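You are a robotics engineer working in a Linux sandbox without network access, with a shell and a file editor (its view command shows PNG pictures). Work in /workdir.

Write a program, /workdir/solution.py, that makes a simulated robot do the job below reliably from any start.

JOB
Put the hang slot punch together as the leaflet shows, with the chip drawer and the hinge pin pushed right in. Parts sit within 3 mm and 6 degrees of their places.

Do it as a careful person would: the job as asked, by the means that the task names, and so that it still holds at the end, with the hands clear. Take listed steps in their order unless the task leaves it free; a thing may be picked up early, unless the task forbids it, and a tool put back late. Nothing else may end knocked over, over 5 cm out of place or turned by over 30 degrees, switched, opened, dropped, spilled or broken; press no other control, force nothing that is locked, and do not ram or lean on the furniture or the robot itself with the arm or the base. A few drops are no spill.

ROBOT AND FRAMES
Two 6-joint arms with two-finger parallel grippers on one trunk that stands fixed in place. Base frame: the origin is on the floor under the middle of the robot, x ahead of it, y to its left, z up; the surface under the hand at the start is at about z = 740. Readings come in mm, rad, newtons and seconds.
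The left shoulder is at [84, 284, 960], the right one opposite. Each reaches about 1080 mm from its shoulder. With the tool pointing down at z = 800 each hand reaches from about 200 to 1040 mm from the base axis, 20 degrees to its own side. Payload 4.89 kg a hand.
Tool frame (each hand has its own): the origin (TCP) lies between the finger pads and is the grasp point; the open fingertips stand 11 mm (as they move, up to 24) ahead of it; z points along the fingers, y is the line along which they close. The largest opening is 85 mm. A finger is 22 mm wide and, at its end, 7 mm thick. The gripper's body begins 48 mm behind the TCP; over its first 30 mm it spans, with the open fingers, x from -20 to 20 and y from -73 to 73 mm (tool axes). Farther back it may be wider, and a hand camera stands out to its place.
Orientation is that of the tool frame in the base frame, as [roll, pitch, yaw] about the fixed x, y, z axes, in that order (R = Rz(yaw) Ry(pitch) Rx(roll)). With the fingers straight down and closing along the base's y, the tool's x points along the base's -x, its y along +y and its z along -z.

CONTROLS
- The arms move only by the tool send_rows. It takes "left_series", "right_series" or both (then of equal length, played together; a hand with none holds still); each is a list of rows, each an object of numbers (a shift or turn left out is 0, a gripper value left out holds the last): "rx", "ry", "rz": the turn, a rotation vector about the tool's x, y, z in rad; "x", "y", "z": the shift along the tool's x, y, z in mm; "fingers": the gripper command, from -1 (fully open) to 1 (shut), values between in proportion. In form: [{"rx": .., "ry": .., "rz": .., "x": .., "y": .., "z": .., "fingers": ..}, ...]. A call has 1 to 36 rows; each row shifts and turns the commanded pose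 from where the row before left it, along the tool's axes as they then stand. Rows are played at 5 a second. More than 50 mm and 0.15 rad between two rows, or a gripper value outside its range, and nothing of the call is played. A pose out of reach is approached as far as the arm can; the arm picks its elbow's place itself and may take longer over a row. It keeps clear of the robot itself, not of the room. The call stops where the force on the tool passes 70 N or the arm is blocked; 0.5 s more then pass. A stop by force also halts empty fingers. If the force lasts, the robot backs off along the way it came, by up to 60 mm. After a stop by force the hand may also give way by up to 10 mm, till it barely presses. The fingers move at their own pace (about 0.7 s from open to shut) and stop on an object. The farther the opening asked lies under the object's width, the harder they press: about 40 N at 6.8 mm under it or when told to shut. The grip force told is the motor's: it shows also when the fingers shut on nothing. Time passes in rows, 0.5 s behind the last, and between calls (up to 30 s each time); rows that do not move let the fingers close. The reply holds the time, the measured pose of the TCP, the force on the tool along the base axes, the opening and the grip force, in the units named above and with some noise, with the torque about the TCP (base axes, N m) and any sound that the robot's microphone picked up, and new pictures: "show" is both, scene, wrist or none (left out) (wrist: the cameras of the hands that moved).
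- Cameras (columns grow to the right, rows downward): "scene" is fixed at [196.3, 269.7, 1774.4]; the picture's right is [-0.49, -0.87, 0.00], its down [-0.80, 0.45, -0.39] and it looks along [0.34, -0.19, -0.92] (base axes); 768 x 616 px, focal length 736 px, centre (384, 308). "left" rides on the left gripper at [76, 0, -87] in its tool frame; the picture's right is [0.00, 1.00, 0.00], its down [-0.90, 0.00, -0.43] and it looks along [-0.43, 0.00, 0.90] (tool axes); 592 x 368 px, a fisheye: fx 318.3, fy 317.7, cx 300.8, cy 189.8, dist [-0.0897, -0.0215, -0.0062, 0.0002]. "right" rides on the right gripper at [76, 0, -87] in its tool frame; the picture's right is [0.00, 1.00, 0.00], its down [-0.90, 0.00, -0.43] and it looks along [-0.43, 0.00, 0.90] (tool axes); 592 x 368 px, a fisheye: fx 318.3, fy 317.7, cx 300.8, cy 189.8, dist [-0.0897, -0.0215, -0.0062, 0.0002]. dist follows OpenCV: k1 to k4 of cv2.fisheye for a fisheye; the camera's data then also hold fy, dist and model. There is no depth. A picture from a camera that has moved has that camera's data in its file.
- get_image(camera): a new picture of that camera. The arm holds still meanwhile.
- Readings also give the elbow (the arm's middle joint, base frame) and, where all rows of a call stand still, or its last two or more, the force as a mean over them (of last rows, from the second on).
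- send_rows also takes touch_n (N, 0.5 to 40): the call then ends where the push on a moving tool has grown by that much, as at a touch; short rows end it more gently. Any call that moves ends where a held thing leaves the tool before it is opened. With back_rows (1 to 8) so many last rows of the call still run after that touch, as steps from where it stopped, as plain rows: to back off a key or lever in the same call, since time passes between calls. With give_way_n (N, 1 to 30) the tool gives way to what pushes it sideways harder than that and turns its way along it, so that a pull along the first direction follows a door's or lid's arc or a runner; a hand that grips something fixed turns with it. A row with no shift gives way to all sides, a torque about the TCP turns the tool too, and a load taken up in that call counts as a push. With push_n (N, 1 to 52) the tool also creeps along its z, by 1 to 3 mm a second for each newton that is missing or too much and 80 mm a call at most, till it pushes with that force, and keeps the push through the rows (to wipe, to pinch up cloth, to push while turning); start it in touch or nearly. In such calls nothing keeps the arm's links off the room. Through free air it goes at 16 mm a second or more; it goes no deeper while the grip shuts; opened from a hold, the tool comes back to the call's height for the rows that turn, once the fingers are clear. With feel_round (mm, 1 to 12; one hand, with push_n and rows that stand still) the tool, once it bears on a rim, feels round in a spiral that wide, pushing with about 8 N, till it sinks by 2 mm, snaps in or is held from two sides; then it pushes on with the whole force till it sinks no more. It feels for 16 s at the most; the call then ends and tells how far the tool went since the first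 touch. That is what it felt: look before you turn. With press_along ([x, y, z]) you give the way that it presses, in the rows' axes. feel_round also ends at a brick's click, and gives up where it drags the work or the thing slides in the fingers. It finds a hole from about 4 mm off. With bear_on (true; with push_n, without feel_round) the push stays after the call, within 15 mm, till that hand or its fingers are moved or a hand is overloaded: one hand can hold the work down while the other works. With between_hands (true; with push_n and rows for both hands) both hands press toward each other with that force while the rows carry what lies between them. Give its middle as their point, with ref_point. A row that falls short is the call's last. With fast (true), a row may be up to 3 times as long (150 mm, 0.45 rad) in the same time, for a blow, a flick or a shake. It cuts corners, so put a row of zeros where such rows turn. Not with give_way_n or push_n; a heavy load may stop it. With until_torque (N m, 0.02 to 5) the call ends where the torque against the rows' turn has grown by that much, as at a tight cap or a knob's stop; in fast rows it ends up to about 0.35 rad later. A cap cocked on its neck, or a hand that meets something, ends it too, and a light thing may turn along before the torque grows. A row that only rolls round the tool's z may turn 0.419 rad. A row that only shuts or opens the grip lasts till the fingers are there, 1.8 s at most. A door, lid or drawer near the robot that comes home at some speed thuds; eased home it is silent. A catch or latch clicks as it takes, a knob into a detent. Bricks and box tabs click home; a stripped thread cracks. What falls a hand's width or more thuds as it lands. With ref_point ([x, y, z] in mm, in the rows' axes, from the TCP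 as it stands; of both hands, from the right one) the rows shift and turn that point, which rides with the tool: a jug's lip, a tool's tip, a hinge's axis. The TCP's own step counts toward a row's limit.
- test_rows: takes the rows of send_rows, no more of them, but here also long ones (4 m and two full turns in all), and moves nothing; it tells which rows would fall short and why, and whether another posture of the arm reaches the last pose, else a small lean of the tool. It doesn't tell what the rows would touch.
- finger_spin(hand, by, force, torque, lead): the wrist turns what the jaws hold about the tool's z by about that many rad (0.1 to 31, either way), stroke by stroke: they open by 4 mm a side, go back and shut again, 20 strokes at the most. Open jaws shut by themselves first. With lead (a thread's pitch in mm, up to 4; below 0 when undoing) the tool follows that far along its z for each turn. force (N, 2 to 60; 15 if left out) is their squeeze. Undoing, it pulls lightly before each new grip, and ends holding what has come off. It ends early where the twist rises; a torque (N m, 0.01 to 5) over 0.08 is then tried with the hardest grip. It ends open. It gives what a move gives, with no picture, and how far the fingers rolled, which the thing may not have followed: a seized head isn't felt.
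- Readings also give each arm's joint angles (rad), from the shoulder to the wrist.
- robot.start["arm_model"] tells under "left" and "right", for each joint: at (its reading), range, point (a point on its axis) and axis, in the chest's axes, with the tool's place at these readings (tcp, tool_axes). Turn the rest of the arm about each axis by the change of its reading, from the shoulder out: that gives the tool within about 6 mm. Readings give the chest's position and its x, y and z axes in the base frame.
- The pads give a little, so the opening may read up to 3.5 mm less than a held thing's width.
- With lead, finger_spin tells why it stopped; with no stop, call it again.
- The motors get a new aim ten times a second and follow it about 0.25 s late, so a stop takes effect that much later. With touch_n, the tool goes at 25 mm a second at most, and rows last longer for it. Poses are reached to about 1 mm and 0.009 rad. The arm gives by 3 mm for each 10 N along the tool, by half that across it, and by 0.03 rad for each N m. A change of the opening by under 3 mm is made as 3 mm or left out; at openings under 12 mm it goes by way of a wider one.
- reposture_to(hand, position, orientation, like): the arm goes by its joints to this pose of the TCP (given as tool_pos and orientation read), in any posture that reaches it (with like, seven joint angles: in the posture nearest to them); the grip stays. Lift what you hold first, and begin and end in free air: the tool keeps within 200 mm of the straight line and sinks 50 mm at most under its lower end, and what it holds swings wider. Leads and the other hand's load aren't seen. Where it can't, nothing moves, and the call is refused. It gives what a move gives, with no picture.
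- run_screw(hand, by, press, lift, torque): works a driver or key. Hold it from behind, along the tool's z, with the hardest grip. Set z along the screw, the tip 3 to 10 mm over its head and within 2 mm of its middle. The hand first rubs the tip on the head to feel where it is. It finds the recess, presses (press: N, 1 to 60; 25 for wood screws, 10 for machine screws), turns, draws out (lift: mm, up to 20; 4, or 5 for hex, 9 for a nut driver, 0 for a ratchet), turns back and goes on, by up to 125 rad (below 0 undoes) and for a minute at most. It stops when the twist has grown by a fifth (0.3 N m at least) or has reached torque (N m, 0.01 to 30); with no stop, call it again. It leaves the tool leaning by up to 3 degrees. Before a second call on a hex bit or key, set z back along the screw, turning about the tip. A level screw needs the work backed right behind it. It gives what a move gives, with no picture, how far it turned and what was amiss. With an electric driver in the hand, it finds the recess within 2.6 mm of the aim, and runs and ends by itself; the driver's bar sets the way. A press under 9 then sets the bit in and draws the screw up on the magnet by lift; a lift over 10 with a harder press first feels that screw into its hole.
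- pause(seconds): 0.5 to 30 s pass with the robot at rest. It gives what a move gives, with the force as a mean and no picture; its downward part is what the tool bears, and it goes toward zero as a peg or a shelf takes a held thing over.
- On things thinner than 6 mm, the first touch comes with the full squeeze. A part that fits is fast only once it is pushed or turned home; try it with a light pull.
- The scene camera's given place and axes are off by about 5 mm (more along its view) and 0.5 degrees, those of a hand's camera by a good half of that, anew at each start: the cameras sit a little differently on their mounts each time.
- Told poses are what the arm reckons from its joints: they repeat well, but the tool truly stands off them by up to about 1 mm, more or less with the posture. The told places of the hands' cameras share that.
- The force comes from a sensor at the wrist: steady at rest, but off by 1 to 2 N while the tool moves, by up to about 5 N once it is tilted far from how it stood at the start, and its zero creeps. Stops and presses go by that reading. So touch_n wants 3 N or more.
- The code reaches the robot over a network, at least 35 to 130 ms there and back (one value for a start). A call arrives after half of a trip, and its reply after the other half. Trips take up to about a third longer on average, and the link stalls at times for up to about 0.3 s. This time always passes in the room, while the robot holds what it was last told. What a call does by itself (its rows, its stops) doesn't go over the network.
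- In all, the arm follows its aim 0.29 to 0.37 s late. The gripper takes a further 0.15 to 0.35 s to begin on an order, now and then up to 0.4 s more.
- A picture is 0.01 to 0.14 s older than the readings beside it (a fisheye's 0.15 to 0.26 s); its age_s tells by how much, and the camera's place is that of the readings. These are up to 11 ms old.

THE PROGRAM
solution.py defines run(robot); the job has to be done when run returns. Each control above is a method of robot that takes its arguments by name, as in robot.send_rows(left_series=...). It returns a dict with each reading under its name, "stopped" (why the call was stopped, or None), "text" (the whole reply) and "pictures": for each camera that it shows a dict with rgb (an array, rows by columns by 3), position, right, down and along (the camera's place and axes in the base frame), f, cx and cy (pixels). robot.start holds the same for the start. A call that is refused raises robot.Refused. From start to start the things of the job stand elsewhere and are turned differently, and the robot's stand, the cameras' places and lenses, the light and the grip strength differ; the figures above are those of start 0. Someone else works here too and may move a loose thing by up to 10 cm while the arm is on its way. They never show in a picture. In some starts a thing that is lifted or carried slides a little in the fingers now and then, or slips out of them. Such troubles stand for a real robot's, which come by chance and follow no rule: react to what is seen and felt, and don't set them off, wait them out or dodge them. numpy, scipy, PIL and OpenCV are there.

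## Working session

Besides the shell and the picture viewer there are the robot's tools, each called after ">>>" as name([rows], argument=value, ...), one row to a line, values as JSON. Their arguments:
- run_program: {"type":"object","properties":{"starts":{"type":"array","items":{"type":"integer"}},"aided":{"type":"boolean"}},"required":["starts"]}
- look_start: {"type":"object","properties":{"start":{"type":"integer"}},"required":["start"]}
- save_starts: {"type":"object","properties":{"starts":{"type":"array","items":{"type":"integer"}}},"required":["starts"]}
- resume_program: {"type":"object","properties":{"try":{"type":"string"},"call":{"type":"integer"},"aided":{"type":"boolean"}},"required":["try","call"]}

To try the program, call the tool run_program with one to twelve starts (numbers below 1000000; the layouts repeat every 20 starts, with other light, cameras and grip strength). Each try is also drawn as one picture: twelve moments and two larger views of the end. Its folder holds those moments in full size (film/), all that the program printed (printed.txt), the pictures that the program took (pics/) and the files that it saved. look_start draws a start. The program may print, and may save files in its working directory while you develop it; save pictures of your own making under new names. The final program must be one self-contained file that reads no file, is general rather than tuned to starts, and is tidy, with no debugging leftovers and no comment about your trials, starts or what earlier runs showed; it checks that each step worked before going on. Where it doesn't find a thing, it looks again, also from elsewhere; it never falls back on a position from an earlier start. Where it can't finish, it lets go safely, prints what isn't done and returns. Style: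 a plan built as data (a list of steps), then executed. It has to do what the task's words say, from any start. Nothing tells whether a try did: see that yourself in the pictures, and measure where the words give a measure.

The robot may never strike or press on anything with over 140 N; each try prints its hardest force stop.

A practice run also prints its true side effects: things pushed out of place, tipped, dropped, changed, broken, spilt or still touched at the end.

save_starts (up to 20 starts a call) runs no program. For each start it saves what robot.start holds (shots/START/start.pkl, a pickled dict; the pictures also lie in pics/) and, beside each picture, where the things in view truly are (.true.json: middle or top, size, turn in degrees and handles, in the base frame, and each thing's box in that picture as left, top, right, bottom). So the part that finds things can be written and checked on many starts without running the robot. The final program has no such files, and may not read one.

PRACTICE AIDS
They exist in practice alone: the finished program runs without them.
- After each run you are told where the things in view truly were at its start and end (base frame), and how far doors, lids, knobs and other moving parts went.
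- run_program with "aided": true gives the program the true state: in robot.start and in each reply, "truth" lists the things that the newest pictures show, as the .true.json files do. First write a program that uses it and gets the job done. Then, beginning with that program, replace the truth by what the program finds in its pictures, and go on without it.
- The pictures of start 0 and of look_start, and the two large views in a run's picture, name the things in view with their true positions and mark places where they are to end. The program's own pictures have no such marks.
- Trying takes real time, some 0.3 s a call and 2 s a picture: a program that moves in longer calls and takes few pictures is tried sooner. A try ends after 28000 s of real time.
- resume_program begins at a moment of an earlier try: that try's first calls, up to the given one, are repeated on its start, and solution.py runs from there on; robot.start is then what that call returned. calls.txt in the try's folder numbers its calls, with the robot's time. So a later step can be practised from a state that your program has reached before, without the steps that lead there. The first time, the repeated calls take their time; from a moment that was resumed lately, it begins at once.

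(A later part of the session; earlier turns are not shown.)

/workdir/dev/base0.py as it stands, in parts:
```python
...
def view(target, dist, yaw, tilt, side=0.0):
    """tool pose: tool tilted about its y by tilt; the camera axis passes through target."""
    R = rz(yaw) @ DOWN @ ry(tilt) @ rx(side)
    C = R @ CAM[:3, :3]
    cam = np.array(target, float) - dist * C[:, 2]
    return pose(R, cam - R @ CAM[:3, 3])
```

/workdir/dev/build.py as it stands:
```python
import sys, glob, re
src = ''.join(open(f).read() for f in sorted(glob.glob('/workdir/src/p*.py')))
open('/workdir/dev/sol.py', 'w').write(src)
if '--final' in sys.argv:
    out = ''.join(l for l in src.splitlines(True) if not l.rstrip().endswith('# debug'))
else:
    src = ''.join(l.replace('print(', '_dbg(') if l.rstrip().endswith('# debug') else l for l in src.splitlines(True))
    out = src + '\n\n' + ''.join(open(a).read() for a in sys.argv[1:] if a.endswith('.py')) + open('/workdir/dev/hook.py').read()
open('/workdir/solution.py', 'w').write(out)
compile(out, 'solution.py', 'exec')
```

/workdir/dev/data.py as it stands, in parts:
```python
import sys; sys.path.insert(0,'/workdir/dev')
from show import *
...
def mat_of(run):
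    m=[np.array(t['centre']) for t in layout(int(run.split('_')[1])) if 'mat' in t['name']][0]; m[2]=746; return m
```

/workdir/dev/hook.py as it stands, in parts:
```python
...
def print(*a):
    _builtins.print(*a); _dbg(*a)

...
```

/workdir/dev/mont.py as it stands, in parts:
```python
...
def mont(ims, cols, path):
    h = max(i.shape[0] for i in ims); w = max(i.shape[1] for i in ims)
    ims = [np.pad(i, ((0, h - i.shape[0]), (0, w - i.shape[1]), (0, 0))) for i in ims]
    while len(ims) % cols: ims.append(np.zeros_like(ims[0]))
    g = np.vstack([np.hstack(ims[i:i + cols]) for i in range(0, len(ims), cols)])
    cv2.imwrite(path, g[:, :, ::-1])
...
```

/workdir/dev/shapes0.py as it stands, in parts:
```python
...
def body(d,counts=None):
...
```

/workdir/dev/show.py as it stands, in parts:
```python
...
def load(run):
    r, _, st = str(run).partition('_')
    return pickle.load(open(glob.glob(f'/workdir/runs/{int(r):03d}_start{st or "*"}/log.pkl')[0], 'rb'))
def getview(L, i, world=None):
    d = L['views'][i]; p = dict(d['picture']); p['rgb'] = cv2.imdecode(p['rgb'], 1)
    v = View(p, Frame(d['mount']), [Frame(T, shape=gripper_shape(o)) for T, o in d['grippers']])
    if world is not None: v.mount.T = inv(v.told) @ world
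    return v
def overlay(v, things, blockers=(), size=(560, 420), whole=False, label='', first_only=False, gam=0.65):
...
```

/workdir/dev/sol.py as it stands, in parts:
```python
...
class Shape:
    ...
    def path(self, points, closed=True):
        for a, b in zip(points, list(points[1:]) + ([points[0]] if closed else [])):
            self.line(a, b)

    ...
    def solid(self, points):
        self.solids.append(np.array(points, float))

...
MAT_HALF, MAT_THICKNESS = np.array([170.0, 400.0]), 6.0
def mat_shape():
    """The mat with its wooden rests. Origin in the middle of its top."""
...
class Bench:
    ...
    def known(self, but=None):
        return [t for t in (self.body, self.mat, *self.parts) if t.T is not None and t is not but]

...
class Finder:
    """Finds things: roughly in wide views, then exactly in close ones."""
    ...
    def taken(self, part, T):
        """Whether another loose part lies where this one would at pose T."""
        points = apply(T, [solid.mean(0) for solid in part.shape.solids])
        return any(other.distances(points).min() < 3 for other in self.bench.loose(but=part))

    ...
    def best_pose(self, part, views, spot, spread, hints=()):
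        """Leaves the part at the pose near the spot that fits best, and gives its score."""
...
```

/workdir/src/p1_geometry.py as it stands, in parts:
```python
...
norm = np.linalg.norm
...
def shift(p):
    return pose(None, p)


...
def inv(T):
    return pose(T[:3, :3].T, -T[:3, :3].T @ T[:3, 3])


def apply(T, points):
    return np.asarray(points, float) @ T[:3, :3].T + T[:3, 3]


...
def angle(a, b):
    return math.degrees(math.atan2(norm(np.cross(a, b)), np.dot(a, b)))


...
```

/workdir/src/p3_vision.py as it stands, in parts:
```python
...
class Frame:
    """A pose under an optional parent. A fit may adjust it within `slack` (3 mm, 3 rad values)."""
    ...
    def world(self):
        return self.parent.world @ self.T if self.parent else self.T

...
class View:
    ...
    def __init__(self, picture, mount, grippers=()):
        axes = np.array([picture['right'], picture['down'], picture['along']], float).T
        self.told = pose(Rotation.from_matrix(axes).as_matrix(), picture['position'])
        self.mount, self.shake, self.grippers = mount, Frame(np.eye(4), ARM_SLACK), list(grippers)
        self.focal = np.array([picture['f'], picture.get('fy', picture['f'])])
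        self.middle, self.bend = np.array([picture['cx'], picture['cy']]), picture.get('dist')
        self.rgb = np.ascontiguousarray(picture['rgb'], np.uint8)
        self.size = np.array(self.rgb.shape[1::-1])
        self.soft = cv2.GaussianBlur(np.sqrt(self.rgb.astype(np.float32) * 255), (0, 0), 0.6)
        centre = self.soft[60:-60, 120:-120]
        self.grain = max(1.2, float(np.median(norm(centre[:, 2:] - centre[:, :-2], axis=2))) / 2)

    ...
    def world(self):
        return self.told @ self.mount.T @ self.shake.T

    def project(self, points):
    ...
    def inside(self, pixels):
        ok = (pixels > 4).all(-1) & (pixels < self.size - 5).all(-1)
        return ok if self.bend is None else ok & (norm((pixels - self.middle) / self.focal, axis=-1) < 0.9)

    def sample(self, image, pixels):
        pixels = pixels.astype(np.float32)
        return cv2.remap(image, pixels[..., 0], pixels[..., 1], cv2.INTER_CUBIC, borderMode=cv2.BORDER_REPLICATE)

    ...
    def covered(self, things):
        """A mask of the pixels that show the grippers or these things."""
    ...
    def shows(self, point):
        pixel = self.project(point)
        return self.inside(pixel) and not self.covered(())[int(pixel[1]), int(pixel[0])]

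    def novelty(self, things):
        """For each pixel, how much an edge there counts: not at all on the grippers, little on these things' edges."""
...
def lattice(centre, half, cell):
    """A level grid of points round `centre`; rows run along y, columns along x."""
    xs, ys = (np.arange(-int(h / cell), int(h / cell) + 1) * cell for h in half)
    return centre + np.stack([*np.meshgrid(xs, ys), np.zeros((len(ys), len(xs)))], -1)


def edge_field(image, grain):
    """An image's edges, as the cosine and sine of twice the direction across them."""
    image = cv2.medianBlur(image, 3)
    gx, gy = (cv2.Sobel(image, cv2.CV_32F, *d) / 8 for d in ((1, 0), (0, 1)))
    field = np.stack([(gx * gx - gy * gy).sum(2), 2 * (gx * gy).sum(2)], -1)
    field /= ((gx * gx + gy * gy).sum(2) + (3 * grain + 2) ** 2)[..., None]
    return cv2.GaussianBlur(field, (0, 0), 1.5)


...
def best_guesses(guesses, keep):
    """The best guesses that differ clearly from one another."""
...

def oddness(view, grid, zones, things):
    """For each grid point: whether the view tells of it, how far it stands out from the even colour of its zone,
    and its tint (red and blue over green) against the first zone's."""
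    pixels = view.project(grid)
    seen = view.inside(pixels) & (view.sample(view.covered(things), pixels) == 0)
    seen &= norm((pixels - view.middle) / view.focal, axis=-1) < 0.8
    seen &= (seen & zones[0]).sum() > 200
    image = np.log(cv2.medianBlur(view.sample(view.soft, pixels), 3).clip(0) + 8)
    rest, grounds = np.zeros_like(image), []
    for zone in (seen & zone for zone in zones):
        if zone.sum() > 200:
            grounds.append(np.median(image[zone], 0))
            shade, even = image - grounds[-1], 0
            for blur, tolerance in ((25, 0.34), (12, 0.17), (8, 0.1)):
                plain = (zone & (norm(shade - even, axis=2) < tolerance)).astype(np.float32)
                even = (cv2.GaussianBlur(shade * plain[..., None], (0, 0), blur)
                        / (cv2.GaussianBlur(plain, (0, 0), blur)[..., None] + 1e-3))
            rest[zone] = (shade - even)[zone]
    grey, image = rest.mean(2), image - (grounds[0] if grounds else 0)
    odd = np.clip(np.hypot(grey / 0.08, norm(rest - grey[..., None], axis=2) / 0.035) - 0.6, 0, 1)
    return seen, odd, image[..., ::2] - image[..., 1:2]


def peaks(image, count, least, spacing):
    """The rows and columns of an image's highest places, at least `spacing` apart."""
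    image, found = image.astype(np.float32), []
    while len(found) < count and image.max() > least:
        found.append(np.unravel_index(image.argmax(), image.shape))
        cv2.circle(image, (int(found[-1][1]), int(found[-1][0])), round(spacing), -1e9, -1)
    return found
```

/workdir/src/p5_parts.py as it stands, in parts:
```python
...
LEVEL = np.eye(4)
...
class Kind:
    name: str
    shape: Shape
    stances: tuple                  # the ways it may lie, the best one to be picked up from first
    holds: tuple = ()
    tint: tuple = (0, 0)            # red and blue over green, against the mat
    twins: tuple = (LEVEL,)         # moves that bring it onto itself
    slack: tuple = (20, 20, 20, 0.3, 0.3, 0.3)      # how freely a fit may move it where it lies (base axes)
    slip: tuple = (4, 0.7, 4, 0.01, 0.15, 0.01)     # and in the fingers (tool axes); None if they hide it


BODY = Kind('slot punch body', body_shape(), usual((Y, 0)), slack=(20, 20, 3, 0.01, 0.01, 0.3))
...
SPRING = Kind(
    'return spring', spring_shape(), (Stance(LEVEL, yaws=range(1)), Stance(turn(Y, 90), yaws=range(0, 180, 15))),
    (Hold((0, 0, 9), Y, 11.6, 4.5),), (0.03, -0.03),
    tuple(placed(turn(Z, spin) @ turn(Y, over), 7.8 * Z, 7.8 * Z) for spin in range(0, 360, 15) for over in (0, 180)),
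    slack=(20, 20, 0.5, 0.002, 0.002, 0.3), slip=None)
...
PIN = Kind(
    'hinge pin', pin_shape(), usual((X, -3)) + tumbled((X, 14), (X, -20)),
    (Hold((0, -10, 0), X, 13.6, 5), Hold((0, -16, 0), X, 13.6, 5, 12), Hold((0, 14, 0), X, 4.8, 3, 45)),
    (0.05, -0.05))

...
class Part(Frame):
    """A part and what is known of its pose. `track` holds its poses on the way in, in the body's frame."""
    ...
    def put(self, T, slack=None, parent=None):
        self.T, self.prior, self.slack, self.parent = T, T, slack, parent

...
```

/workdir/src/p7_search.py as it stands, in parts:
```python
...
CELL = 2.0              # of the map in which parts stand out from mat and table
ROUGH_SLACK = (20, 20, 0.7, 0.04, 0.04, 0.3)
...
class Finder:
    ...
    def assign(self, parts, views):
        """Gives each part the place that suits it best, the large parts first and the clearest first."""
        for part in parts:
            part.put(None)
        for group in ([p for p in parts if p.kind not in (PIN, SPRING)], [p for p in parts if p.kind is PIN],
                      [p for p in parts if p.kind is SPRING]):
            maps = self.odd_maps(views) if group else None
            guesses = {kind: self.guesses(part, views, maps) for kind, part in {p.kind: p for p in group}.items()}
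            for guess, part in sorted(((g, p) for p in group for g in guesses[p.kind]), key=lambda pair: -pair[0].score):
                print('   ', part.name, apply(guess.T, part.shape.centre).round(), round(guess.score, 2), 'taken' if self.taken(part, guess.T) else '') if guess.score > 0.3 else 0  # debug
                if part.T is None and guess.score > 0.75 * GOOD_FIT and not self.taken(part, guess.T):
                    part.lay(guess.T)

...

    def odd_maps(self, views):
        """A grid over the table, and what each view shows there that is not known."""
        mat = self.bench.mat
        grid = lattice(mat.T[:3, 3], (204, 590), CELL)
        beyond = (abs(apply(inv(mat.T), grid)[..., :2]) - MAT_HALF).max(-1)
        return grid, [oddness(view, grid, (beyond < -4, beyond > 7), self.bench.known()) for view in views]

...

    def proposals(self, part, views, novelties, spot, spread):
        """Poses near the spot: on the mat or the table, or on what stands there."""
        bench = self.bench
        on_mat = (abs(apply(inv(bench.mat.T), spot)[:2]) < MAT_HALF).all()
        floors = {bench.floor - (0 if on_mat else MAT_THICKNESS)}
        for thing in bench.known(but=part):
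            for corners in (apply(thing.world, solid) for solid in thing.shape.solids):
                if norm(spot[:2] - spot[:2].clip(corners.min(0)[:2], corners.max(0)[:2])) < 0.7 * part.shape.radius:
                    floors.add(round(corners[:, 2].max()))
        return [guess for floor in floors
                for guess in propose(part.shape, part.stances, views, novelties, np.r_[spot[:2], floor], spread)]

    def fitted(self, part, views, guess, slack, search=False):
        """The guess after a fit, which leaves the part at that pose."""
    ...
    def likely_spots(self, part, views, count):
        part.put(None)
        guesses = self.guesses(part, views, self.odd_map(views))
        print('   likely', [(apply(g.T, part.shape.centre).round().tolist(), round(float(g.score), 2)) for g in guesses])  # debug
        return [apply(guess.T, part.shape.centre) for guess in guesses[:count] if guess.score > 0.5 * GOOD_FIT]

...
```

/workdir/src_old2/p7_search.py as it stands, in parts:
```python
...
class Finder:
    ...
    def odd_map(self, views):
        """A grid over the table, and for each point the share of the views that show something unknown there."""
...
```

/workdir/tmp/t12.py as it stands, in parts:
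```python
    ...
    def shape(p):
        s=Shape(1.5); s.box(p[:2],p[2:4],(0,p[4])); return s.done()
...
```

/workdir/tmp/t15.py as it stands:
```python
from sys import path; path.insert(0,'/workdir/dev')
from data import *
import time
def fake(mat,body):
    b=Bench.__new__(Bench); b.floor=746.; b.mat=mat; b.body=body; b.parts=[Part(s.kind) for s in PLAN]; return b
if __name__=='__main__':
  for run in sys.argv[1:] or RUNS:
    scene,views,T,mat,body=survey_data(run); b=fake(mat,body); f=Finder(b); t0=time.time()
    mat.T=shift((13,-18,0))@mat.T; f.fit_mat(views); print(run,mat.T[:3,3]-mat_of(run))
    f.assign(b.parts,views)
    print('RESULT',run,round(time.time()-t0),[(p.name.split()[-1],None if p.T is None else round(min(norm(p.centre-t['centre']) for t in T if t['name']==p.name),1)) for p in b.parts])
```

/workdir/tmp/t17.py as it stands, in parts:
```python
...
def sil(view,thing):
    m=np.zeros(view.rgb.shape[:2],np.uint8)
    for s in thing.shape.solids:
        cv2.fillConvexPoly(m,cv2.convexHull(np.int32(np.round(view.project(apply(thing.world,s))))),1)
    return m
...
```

View /workdir/tmp/m.png

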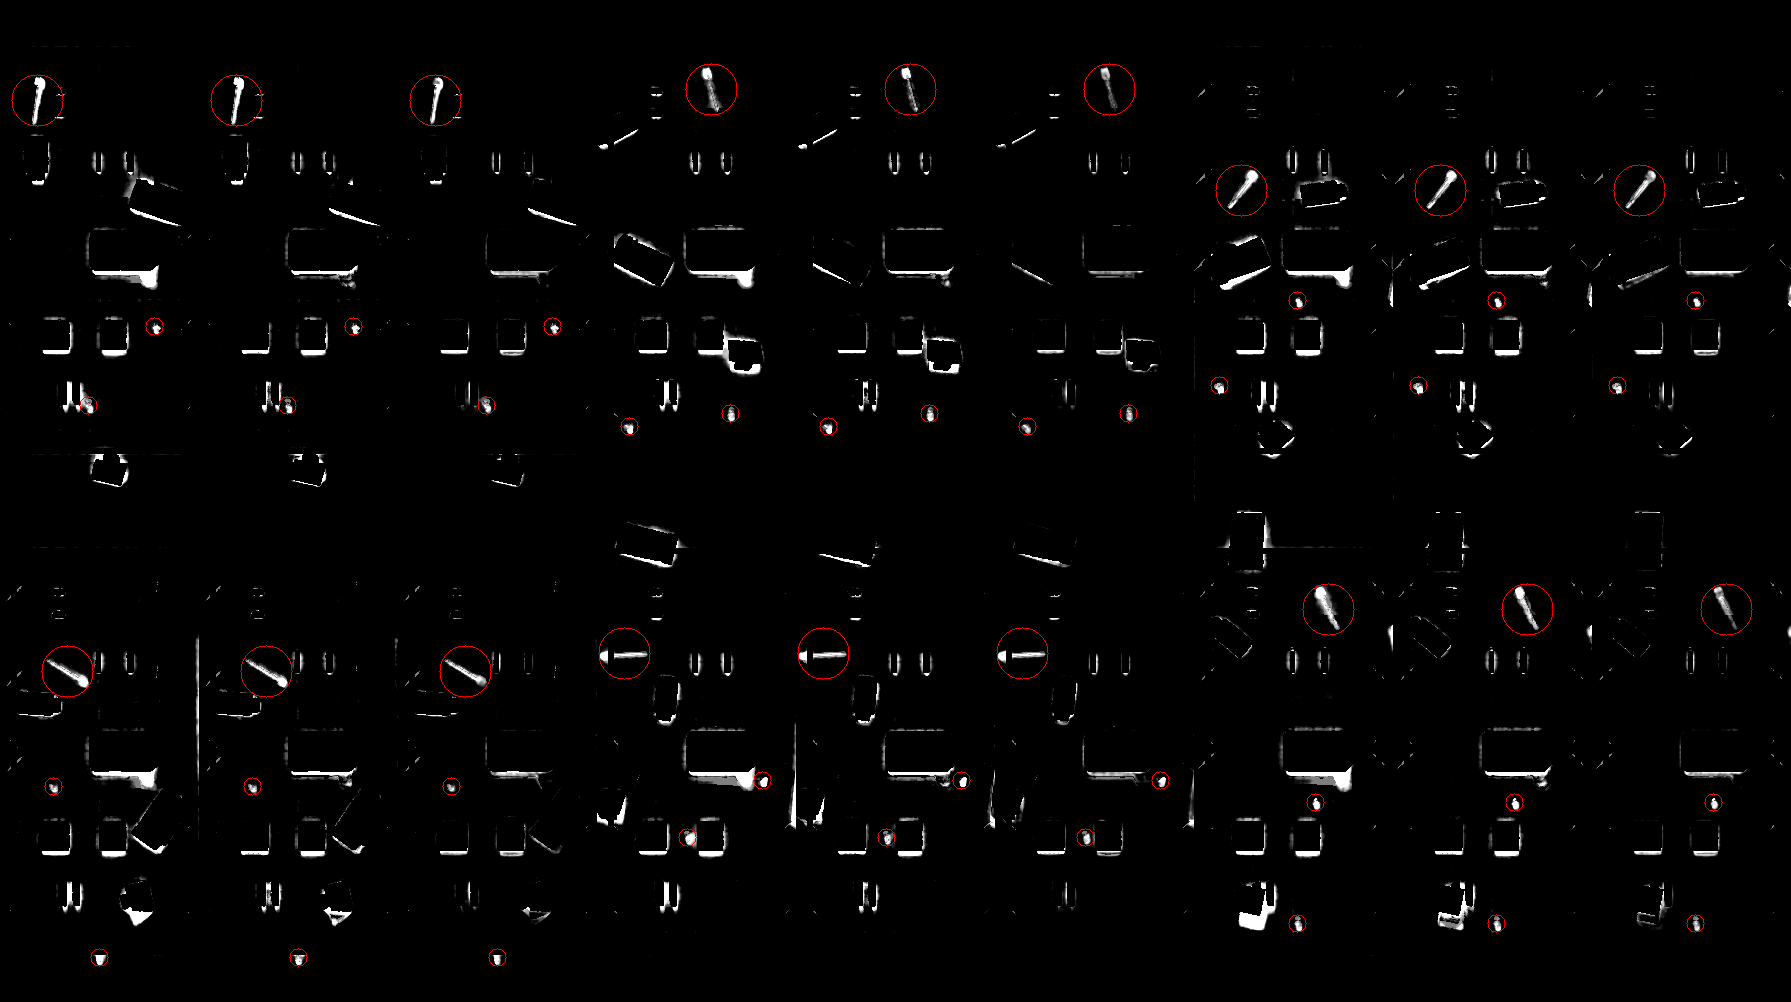

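```bash
cd /workdir; python3 - <<'E'
p='src/p3_vision.py'; s=open(p).read()
a=s.index('def oddness('); b=s.index('def peaks(')
s=s[:a]+'''def blur(image, sigma):
    return cv2.GaussianBlur(image, (0, 0), sigma)


class Chart:
    """One view laid out on a grid over the table. For each point: whether it is `seen`, how `odd` it is against
    the even colour of its zone, how `busy` it is, and its `tint` (red and blue over green) against the first zone."""

    def __init__(self, view, grid, zones, things):
        pixels = view.project(grid)
        self.seen = view.inside(pixels) & (view.sample(view.covered(things), pixels) == 0)
        self.seen &= norm((pixels - view.middle) / view.focal, axis=-1) < 0.8
        self.seen &= (self.seen & zones[0]).sum() > 200
        sharp = np.log(view.sample(view.soft, pixels).clip(0) + 8)
        image, rest, grounds = cv2.medianBlur(sharp, 3), np.zeros_like(sharp), []
        for zone in (self.seen & zone for zone in zones):
            if zone.sum() > 200:
                grounds.append(np.median(image[zone], 0))
                shade, even = image - grounds[-1], 0
                for sigma, tolerance in ((25, 0.34), (12, 0.17), (8, 0.1)):
                    plain = (zone & (norm(shade - even, axis=2) < tolerance)).astype(np.float32)
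                    even = blur(shade * plain[..., None], sigma) / (blur(plain, sigma)[..., None] + 1e-3)
                rest[zone] = (shade - even)[zone]
        grey, image = rest.mean(2), image - (grounds[0] if grounds else 0)
        self.odd = np.clip(np.hypot(grey / 0.08, norm(rest - grey[..., None], axis=2) / 0.035) - 0.6, 0, 1)
        self.busy = np.clip(blur((sharp - blur(sharp, 1.2)).mean(2) ** 2, 1.2) ** 0.5 / 0.04 - 0.5, 0, 1)
        self.tint = image[..., ::2] - image[..., 1:2]


def blobness(image, sigma):
    """How much each place is a round blob of about this size, rather than a strip or an edge."""
    xx, yy, xy = (cv2.Sobel(blur(image, sigma), cv2.CV_32F, *d) / 4 for d in ((2, 0), (0, 2), (1, 1)))
    return -sigma ** 2 * ((xx + yy) / 2 + np.hypot((xx - yy) / 2, xy))


'''+s[b:]
s=s.replace("cv2.GaussianBlur(np.sqrt(self.rgb.astype(np.float32) * 255), (0, 0), 0.6)","blur(np.sqrt(self.rgb.astype(np.float32) * 255), 0.6)").replace("cv2.GaussianBlur(field, (0, 0), 1.5)","blur(field, 1.5)")
open(p,'w').write(s)
p='src/p7_search.py'; s=open(p).read()
a=s.index('    def odd_maps('); b=s.index('    def proposals(')
s=s[:a]+'''    def charts(self, views):
        """A grid over the table, and what each view shows there that is not known."""
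        mat = self.bench.mat
        grid = lattice(mat.T[:3, 3], (198, 590), CELL)
        beyond = (abs(apply(inv(mat.T), grid)[..., :2]) - MAT_HALF).max(-1)
        return grid, [Chart(view, grid, (beyond < -4, beyond > 7), self.bench.known()) for view in views]

    def guesses(self, part, views, grid, charts):
        """Poses for the part where something of its size and tint stands out, the best first."""
        kind, radius, found = part.kind, part.shape.radius, []
        seen = sum(chart.seen for chart in charts)
        share = sum(chart.odd * np.exp(-((chart.tint - kind.tint) ** 2).sum(2) / 0.07 ** 2)
                    * (chart.busy if kind.slight else 1) for chart in charts) / np.maximum(seen, 1)
        sigma, spread = (2.2, radius + 2) if kind.slight else (radius / CELL / 2.3, 10 + 0.35 * radius)
        blobs = blobness(np.float32(share), sigma)
        novelties = {view: view.novelty(self.bench.known(but=part)) for view in views}
        for place in peaks(blobs, 8 if kind.slight else 4, 0.2 * blobs.max() + 0.002, 2.5 * sigma):
            spot = grid[place]
            near = sorted(views, key=lambda view: angle(spot - view.world[:3, 3], view.world[:3, 2]))
            near = [view for view in near if view.shows(spot)][:2] or near[:1]
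            guesses = self.proposals(part, near, [novelties[view] for view in near], spot, spread)
            guess = best_guesses([self.fitted(part, near, g, ROUGH_SLACK) for g in best_guesses(guesses, 5)], 1)[0]
            middles = np.vstack([(solid + 2 * solid.mean(0)) / 3 for solid in part.shape.solids])
            i, j = np.round((apply(guess.T, middles) - grid[0, 0])[:, :2] / CELL).astype(int).T
            under = j.clip(0, len(grid) - 1), i.clip(0, len(grid[0]) - 1)
            cover = share[under].sum() / max(1, (seen[under] > 0).sum())
            print('      ', part.name, spot.round(), round(float(blobs[place]), 3), apply(guess.T, part.shape.centre).round(), round(guess.score, 2), 'cover', round(float(cover), 2))  # debug
            found.append(replace(guess, score=guess.score * min(1, 0.5 + 1.5 * cover)))
        part.put(None)
        return best_guesses(found, 5)

'''+s[b:]
s=s.replace('''        for group in ([p for p in parts if p.kind not in (PIN, SPRING)], [p for p in parts if p.kind is PIN],
                      [p for p in parts if p.kind is SPRING]):
            maps = self.odd_maps(views) if group else None
            guesses = {kind: self.guesses(part, views, maps) for kind, part in {p.kind: p for p in group}.items()}
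''','''        for group in filter(None, ([p for p in parts if not p.kind.slight], [p for p in parts if p.kind is PIN],
                                   [p for p in parts if p.kind is SPRING])):
            grid, charts = self.charts(views)
            guesses = {p.kind: self.guesses(p, views, grid, charts) for p in {p.kind: p for p in group}.values()}
''')
s=s.replace("self.guesses(part, views, self.odd_map(views))","self.guesses(part, views, *self.charts(views))")
open(p,'w').write(s)
p='src/p5_parts.py'; s=open(p).read()
s=s.replace('''    twins: tuple = (LEVEL,) ''','''    slight: bool = False            # so small or thin that it shows as a glint rather than a patch
    twins: tuple = (LEVEL,) ''')
s=s.replace("(0.03, -0.03),\n    tuple(placed","(0.03, -0.03), True,\n    tuple(placed").replace("    (0.05, -0.05))","    (0.05, -0.05), True)")
open(p,'w').write(s)
E
python3 dev/build.py; cd tmp; (python3 t15.py 9_1 9_0 9_2 9_11 > a.txt 2>&1 & python3 t15.py 8_0 8_6 8_10 8_11 > b.txt 2>&1; wait); grep -h RESULT a.txt b.txt | sed 's/np.float64//g'; grep -v "^       " a.txt | head -120
```

```text
RESULT 9_1 22 [('drawer', (1.2)), ('plate', (2.2)), ('block', (1.7)), ('spring', (1.6)), ('spring', (5.5)), ('head', (0.9)), ('lever', (0.6)), ('pin', (2.0))]
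RESULT 9_0 18 [('drawer', (1.0)), ('plate', (1.3)), ('block', (1.0)), ('spring', (0.5)), ('spring', (6.6)), ('head', (0.4)), ('lever', (1.0)), ('pin', (3.2))]
RESULT 9_2 18 [('drawer', (1.2)), ('plate', (5.6)), ('block', (0.4)), ('spring', (8.5)), ('spring', (7.0)), ('head', (0.5)), ('lever', (1.9)), ('pin', (3.4))]
RESULT 9_11 14 [('drawer', (1.3)), ('plate', (0.9)), ('block', (13.8)), ('spring', (1.3)), ('spring', (114.5)), ('head', (0.6)), ('lever', (0.6)), ('pin', (2.0))]
RESULT 8_0 24 [('drawer', (1.2)), ('plate', (1.1)), ('block', (0.3)), ('spring', (0.5)), ('spring', (1.6)), ('head', (0.9)), ('lever', (1.0)), ('pin', (15.2))]
RESULT 8_6 17 [('drawer', (1.7)), ('plate', (1.1)), ('block', (1.0)), ('spring', (1.0)), ('spring', (1.2)), ('head', (1.5)), ('lever', (3.2)), ('pin', (2.5))]
RESULT 8_10 18 [('drawer', (2.2)), ('plate', (1.3)), ('block', (0.8)), ('spring', (4.9)), ('spring', (6.4)), ('head', (1.7)), ('lever', (9.6)), ('pin', (2.1))]
RESULT 8_11 15 [('drawer', (1.2)), ('plate', (1.6)), ('block', (0.8)), ('spring', (1.0)), ('spring', (168.3)), ('head', (0.6)), ('lever', (0.6)), ('pin', (2.0))]
mat [481.598 -16.298 745.194  -0.      0.001   0.001] [0.41 0.51 0.7  0.76 0.7  0.79]
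9_1 [-0.40240918 -0.29848986 -0.80631801]
    slot punch lever [374.   4. 754.] 0.75 
    guide block [507. 153. 757.] 0.7 
    chip drawer [ 319. -258.  754.] 0.67 
    die plate [393. 153. 755.] 0.65 
    punch head [573. 194. 754.] 0.62 
    die plate [513. 163. 748.] 0.42 
    guide block [395. 165. 751.] 0.39 taken
    guide block [513. 158. 756.] 0.39 
    hinge pin [ 515. -336.  751.] 0.46 
    return spring [549. 310. 754.] 0.63 
    return spring [549. 310. 754.] 0.63 taken
    return spring [343. 335. 752.] 0.55 
    return spring [343. 335. 752.] 0.55 
    return spring [417. 183. 752.] 0.37 taken
    return spring [417. 183. 752.] 0.37 taken
    return spring [493. 190. 768.] 0.34 
    return spring [493. 190. 768.] 0.34 
    return spring [595. 213. 752.] 0.31 
    return spring [595. 213. 752.] 0.31 
RESULT 9_1 22 [('drawer', np.float64(1.2)), ('plate', np.float64(2.2)), ('block', np.float64(1.7)), ('spring', np.float64(1.6)), ('spring', np.float64(5.5)), ('head', np.float64(0.9)), ('lever', np.float64(0.6)), ('pin', np.float64(2.0))]
mat [531.808  84.05  745.427   0.001  -0.      0.   ] [0.39 0.56 0.86 0.82 0.77 0.82]
9_0 [-0.19163695  0.05042534 -0.5731606 ]
    slot punch lever [651. -13. 753.] 0.93 
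    guide block [558. 254. 756.] 0.84 
    chip drawer [407. -99. 753.] 0.82 
    punch head [551. 519. 748.] 0.74 
    die plate [444. 254. 755.] 0.67 
    chip drawer [ 407. -115.  754.] 0.6 
    guide block [558. 268. 756.] 0.47 
    guide block [451. 256. 758.] 0.42 taken
    die plate [444. 263. 748.] 0.42 
    punch head [562. 524. 748.] 0.37 
    die plate [561. 265. 748.] 0.34 taken
    hinge pin [ 411. -215.  751.] 0.71 
    hinge pin [578. 126. 771.] 0.45 
    return spring [416. -57. 752.] 0.78 taken
    return spring [416. -57. 752.] 0.78 taken
    return spring [511. 394. 754.] 0.68 
    return spring [511. 394. 754.] 0.68 taken
    return spring [644. 242. 752.] 0.62 
    return spring [644. 242. 752.] 0.62 
    return spring [546. 290. 767.] 0.35 
    return spring [546. 290. 767.] 0.35 
RESULT 9_0 18 [('drawer', np.float64(1.0)), ('plate', np.float64(1.3)), ('block', np.float64(1.0)), ('spring', np.float64(0.5)), ('spring', np.float64(6.6)), ('head', np.float64(0.4)), ('lever', np.float64(1.0)), ('pin', np.float64(3.2))]
mat [432.165 -17.269 745.524  -0.     -0.     -0.001] [0.38 0.54 0.78 0.71 0.78 0.74]
9_2 [ 0.16491961 -1.26881293 -0.47618968]
    chip drawer [ 491. -132.  754.] 0.86 
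    guide block [458. 154. 757.] 0.74 
    punch head [393. 352. 754.] 0.68 
    die plate [349. 155. 755.] 0.49 
    slot punch lever [325.   3. 753.] 0.47 
    slot punch lever [657.  62. 747.] 0.44 
    guide block [348. 162. 758.] 0.37 taken
    hinge pin [ 331. -134.  751.] 0.66 
    hinge pin [636.  43. 745.] 0.53 
    hinge pin [ 332. -139.  751.] 0.4 
    return spring [289. 262. 752.] 0.67 
    return spring [289. 262. 752.] 0.67 taken
    return spring [444.  90. 752.] 0.65 
    return spring [444.  90. 752.] 0.65 
    return spring [ 528. -125.  752.] 0.55 taken
    return spring [ 528. -125.  752.] 0.55 taken
    return spring [640.  82. 746.] 0.52 
    return spring [640.  82. 746.] 0.52 
    return spring [389. 299. 752.] 0.37 
    return spring [389. 299. 752.] 0.37 
RESULT 9_2 18 [('drawer', np.float64(1.2)), ('plate', np.float64(5.6)), ('block', np.float64(0.4)), ('spring', np.float64(8.5)), ('spring', np.float64(7.0)), ('head', np.float64(0.5)), ('lever', np.float64(1.9)), ('pin', np.float64(3.4))]
mat [531.081 -17.112 745.775   0.      0.      0.001] [0.41 0.61 0.87 0.9  0.76 0.79]
9_11 [-0.91915562 -1.11185403 -0.225141  ]
    punch head [604. 280. 754.] 0.79 
    slot punch lever [652. 119. 753.] 0.77 
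    die plate [443. 154. 756.] 0.64 
    chip drawer [ 410. -111.  754.] 0.6 
    guide block [557. 168. 757.] 0.48 
    slot punch lever [657. 112. 753.] 0.46 
    die plate [560. 166. 748.] 0.43 
    guide block [452. 156. 759.] 0.42 taken
    hinge pin [ 467. -175.  750.] 0.62 
    hinge pin [532. 154. 751.] 0.37 taken
    return spring [440.  55. 754.] 0.59 
    return spring [440.  55. 754.] 0.59 taken
    return spring [593. 300. 752.] 0.54 
    return spring [593. 300. 752.] 0.54 
    return spring [533. 405. 746.] 0.49 
    return spring [533. 405. 746.] 0.49 
    return spring [542. 128. 752.] 0.49 
    return spring [542. 128. 752.] 0.49 
    return spring [576. 134. 752.] 0.32 
    return spring [576. 134. 752.] 0.32 
RESULT 9_11 14 [('drawer', np.float64(1.3)), ('plate', np.float64(0.9)), ('block', np.float64(13.8)), ('spring', np.float64(1.3)), ('spring', np.float64(114.5)), ('head', np.float64(0.6)), ('lever', np.float64(0.6)), ('pin', np.float64(2.0))]
```

```bash
cd /workdir; cat > tmp/t19.py <<'E'
from sys import path; path.insert(0,'/workdir/dev')
from data import *
cases=pickle.load(open('/workdir/tmp/cases.pkl','rb')); ims=[]; Ls={}
for run,idx,name,t,m in cases:
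    if 'spring' not in name: continue
    L=Ls.get(run) or Ls.setdefault(run,load(run))
    for i in idx:
        v=getview(L,i); v.mount.T=m; c=np.int32(v.project(np.array(t['centre'],float)))
        im=v.rgb[c[1]-30:c[1]+30,c[0]-30:c[0]+30]
        ims.append(lab(cv2.resize((255*(im/255.)**0.7).astype(np.uint8),None,fx=4,fy=4,interpolation=cv2.INTER_CUBIC),f'{run} {i}'))
mont(ims,7,'/workdir/tmp/m.png')
E
python3 tmp/t19.py
```

```text
(no output)
```

View /workdir/tmp/m.png

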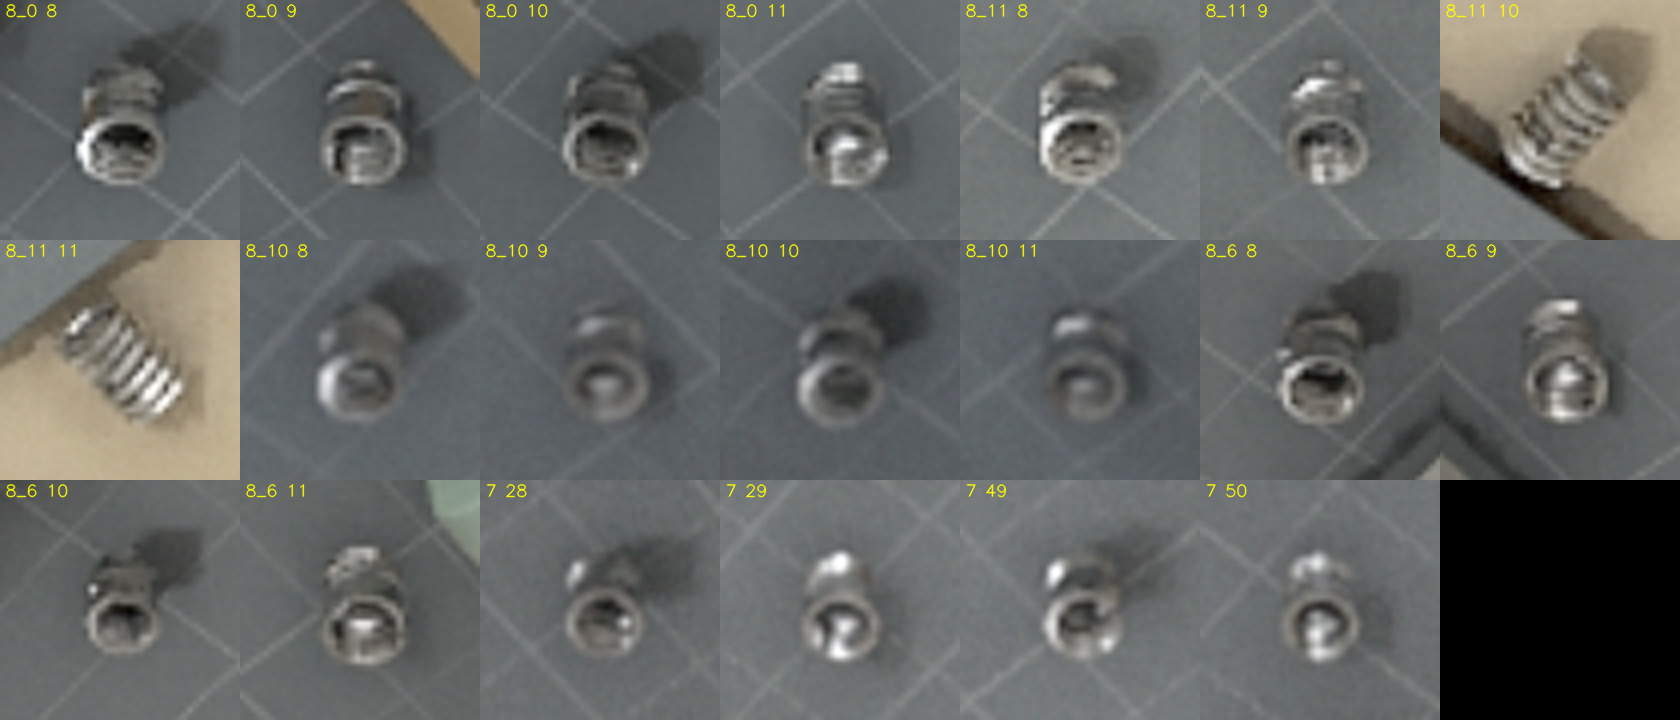

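```bash
cd /workdir; cat > tmp/t20.py <<'E'
from sys import path; path.insert(0,'/workdir/dev')
from data import *
from t15 import fake
from t17 import true_pose
import builtins, sol
sol.print=lambda *a:None
cases=pickle.load(open('/workdir/tmp/cases.pkl','rb')); Ls={}
rng=np.random.default_rng(0); ims=[]
for run,idx,name,t,m in cases[int(sys.argv[1])::2]:
    if run=='7': continue
    L=Ls.get(run) or Ls.setdefault(run,load(run))
    views=[getview(L,i) for i in idx]
    for v in views: v.mount.T=m
    mm=mat_of(run); body=Part(BODY); body.put(shift(mm+(42,0,0))); b=fake(Frame(shift(mm),shape=mat_shape()),body); f=Finder(b)
    p=[q for q in b.parts if q.name==name][0]; c=np.array(t['centre'],float); t0=time.time()
    sc=f.best_pose(p,views,c+np.r_[rng.uniform(-7,7,2),0],22); out=f"{run} {name} true {sc:.2f} {p.scores.round(2)} d={norm(p.centre-c):.1f} {time.time()-t0:.1f}s | false springs:"
    s=[q for q in b.parts if q.kind is SPRING][1]
    for a in range(0,360,60):
        spot=c+(p.shape.radius*0.9+(25 if p.kind is SPRING else 0))*np.array([math.cos(math.radians(a)),math.sin(math.radians(a)),0])
        sc=f.best_pose(s,views,spot,22); tk=f.taken(s,s.world); out+=f" {sc:.2f}{'t' if tk else ''}"
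        if sc>0.45 and not tk: ims+=[overlay(v,[s],[p],size=(200,200),label=f'{sc:.2f}') for v in views]
    print(out,flush=True)
if ims: mont(ims,8,f'/workdir/tmp/m{sys.argv[1]}.png')
E
sed -i 's/^import sys; sys.path/import time, sys; sys.path/' dev/data.py; cd tmp; (python3 t20.py 0 > a.txt 2>&1 & python3 t20.py 1 > b.txt 2>&1; wait); cat a.txt b.txt
```

```text
8_0 return spring true 0.72 [0.72 0.72] d=0.4 0.7s | false springs: 0.35 0.39t 0.40t 0.53 0.54 0.38
8_0 punch head true 0.74 [0.79 0.73] d=1.0 1.2s | false springs: 0.42t 0.31t 0.38t 0.34t 0.40t 0.28t
8_0 slot punch lever true 0.70 [0.84 0.65] d=1.1 1.5s | false springs: 0.41t 0.37 0.41 0.47 0.42 0.31
8_11 return spring true 0.68 [0.68 0.68] d=0.5 0.7s | false springs: 0.30 0.35 0.36 0.47 0.35t 0.40t
8_11 punch head true 0.71 [0.7  0.74] d=1.1 1.3s | false springs: 0.60t 0.58t 0.24t 0.59 0.49 0.59t
8_11 slot punch lever true 0.68 [0.67 0.68] d=1.2 1.4s | false springs: 0.27 0.36 0.53 0.44 0.44 0.59t
8_10 return spring true 0.62 [0.61 0.64] d=0.7 0.7s | false springs: 0.16 0.35t 0.28 0.34 0.46 0.27
8_10 punch head true 0.58 [0.71 0.54] d=1.1 1.4s | false springs: 0.45t 0.19 0.30 0.28 0.20 0.42
8_10 slot punch lever true 0.69 [0.74 0.67] d=2.0 1.2s | false springs: 0.41 0.45t 0.33t 0.30 0.46t 0.49t
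8_6 return spring true 0.67 [0.69 0.67] d=0.6 0.9s | false springs: 0.46 0.39t 0.37 0.40 0.40 0.30
8_6 punch head true 0.79 [0.81 0.78] d=1.6 1.4s | false springs: 0.40t 0.33 0.31 0.51t 0.30 0.29
8_6 slot punch lever true 0.72 [0.9  0.65] d=1.5 1.4s | false springs: 0.40 0.28t 0.24t 0.37 0.61t 0.22
8_0 return spring true 0.68 [0.74 0.66] d=0.5 0.6s | false springs: 0.36 0.35 0.46 0.45 0.56 0.35
8_0 chip drawer true 0.31 [0.13 0.84] d=1.3 1.7s | false springs: 0.31 0.32 0.28t 0.25 0.31 0.23
8_0 hinge pin true 0.73 [0.78 0.72] d=1.0 1.2s | false springs: 0.54 0.48 0.40 0.51 0.52 0.71t
8_11 return spring true 0.57 [0.66 0.54] d=1.0 0.6s | false springs: 0.26 0.43t 0.43t 0.20 0.30 0.32t
8_11 chip drawer true 0.87 [0.86 0.89] d=1.3 1.6s | false springs: 0.77t 0.31 0.40 0.47 0.65t 0.31
8_11 hinge pin true 0.55 [0.49 0.73] d=7.5 1.1s | false springs: 0.51t 0.59t 0.37 0.39 0.41 0.37
8_10 return spring true 0.62 [0.67 0.6 ] d=0.4 0.7s | false springs: 0.20 0.29 0.31 0.35 0.30 0.31
8_10 chip drawer true 0.80 [0.78 0.84] d=1.6 1.5s | false springs: 0.41 0.34 0.50 0.27 0.50 0.42
8_10 hinge pin true 0.73 [0.72 0.77] d=1.7 1.1s | false springs: 0.23 0.35 0.35 0.40 0.39 0.36
8_6 return spring true 0.67 [0.73 0.65] d=0.7 0.7s | false springs: 0.29 0.32 0.35 0.48 0.36 0.35
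8_6 chip drawer true 0.84 [0.83 0.87] d=1.5 1.6s | false springs: 0.35 0.34t 0.46t 0.28 0.38t 0.45t
8_6 hinge pin true 0.73 [0.75 0.72] d=1.4 1.3s | false springs: 0.30 0.20 0.43t 0.45 0.39 0.32
```

```bash
cd /workdir; cat > tmp/t21.py <<'E'
from sys import path; path.insert(0,'/workdir/dev')
from data import *
from t15 import fake
from t17 import true_pose, sil
import builtins, sol
sol.print=lambda *a:None
cases=pickle.load(open('/workdir/tmp/cases.pkl','rb')); Ls={}
rng=np.random.default_rng(0); ims=[]
def stats(s,views):
    o=[]
    for v in views:
        m=cv2.erode(sil(v,s),np.ones((3,3),np.uint8))>0
        g=np.log(v.soft+8).mean(2); hp=blur(g,0.7)-blur(g,3)
        o.append(round(float(np.mean(abs(hp[m])))*100,1))
    return o
for run,idx,name,t,m in cases[int(sys.argv[1])::2]:
    L=Ls.get(run) or Ls.setdefault(run,load(run))
    views=[getview(L,i) for i in idx]
    for v in views: v.mount.T=m
    mm=mat_of(run if run!='7' else '7_13'); body=Part(BODY); body.put(shift(mm+(42,0,0))); b=fake(Frame(shift(mm),shape=mat_shape()),body); f=Finder(b)
    p=[q for q in b.parts if q.name==name][0]; c=np.array(t['centre'],float); t0=time.time()
    sc=f.best_pose(p,views,c+np.r_[rng.uniform(-7,7,2),0],22); out=f"{run} {name} true {sc:.2f} {p.scores.round(2)} d={norm(p.centre-c):.1f} {stats(p,views) if p.kind is SPRING else ''}| false:"
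    if sc<0.56 or norm(p.centre-c)>3: ims+=[overlay(v,[p],[],size=(400,300),label=f'{sc:.2f}') for v in views]
    s=[q for q in b.parts if q.kind is SPRING][1]
    for a in range(0,360,60):
        spot=c+(p.shape.radius*0.9+(25 if p.kind is SPRING else 0))*np.array([math.cos(math.radians(a)),math.sin(math.radians(a)),0])
        sc=f.best_pose(s,views,spot,22); tk=f.taken(s,s.world)
        if sc>0.45 and not tk: out+=f" {sc:.2f}{stats(s,views)}"; ims+=[overlay(v,[s],[p],size=(200,200),label=f'{sc:.2f}') for v in views] if min(stats(s,views))>1.5 else []
    print(out,flush=True)
if ims: mont(ims,4,f'/workdir/tmp/m{sys.argv[1]}.png')
E
cd tmp; (python3 t21.py 0 > a.txt 2>&1 & python3 t21.py 1 > b.txt 2>&1; wait); cat a.txt b.txt
```

```text
8_0 return spring true 0.72 [0.72 0.72] d=0.4 [11.8, 10.1]| false: 0.53[2.7, 4.8] 0.54[2.5, 2.4]
8_0 punch head true 0.74 [0.79 0.73] d=1.0 | false:
8_0 slot punch lever true 0.70 [0.84 0.65] d=1.1 | false: 0.47[1.8, 0.9]
8_11 return spring true 0.68 [0.68 0.68] d=0.5 [9.5, 8.0]| false: 0.47[0.5, 0.5]
8_11 punch head true 0.71 [0.7  0.74] d=1.1 | false: 0.59[0.6, 0.5] 0.49[0.6, 0.6]
8_11 slot punch lever true 0.68 [0.67 0.68] d=1.2 | false: 0.53[1.3, 0.8]
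8_10 return spring true 0.62 [0.61 0.64] d=0.7 [6.3, 5.7]| false: 0.46[1.7, 1.9]
8_10 punch head true 0.58 [0.71 0.54] d=1.1 | false:
8_10 slot punch lever true 0.69 [0.74 0.67] d=2.0 | false:
8_6 return spring true 0.67 [0.69 0.67] d=0.6 [10.3, 8.9]| false: 0.46[8.2, 6.6]
8_6 punch head true 0.79 [0.81 0.78] d=1.6 | false:
8_6 slot punch lever true 0.72 [0.9  0.65] d=1.5 | false:
7 die plate true 0.69 [0.66 0.75] d=0.7 | false:
7 return spring true 0.69 [0.73 0.68] d=0.2 [7.8, 9.4]| false: 0.45[0.8, 0.8] 0.49[0.8, 0.8]
8_0 return spring true 0.68 [0.74 0.66] d=0.5 [8.9, 8.2]| false: 0.46[0.8, 0.8] 0.56[0.7, 0.7]
8_0 chip drawer true 0.31 [0.13 0.84] d=1.3 | false:
8_0 hinge pin true 0.73 [0.78 0.72] d=1.0 | false: 0.54[9.7, 5.6] 0.48[8.8, 5.8] 0.51[0.8, 0.8] 0.52[0.8, 0.7]
8_11 return spring true 0.57 [0.66 0.54] d=1.0 [8.4, 6.1]| false:
8_11 chip drawer true 0.87 [0.86 0.89] d=1.3 | false: 0.47[1.8, 2.6]
8_11 hinge pin true 0.55 [0.49 0.73] d=7.5 | false:
8_10 return spring true 0.62 [0.67 0.6 ] d=0.4 [7.9, 6.5]| false:
8_10 chip drawer true 0.80 [0.78 0.84] d=1.6 | false: 0.50[1.0, 0.8] 0.50[0.7, 0.8]
8_10 hinge pin true 0.73 [0.72 0.77] d=1.7 | false:
8_6 return spring true 0.67 [0.73 0.65] d=0.7 [9.1, 8.3]| false: 0.48[0.7, 0.8]
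8_6 chip drawer true 0.84 [0.83 0.87] d=1.5 | false:
8_6 hinge pin true 0.73 [0.75 0.72] d=1.4 | false:
7 guide block true 0.67 [0.66 0.69] d=0.3 | false:
7 return spring true 0.67 [0.7  0.66] d=0.5 [9.8, 8.8]| false: 0.52[2.9, 4.1]
```

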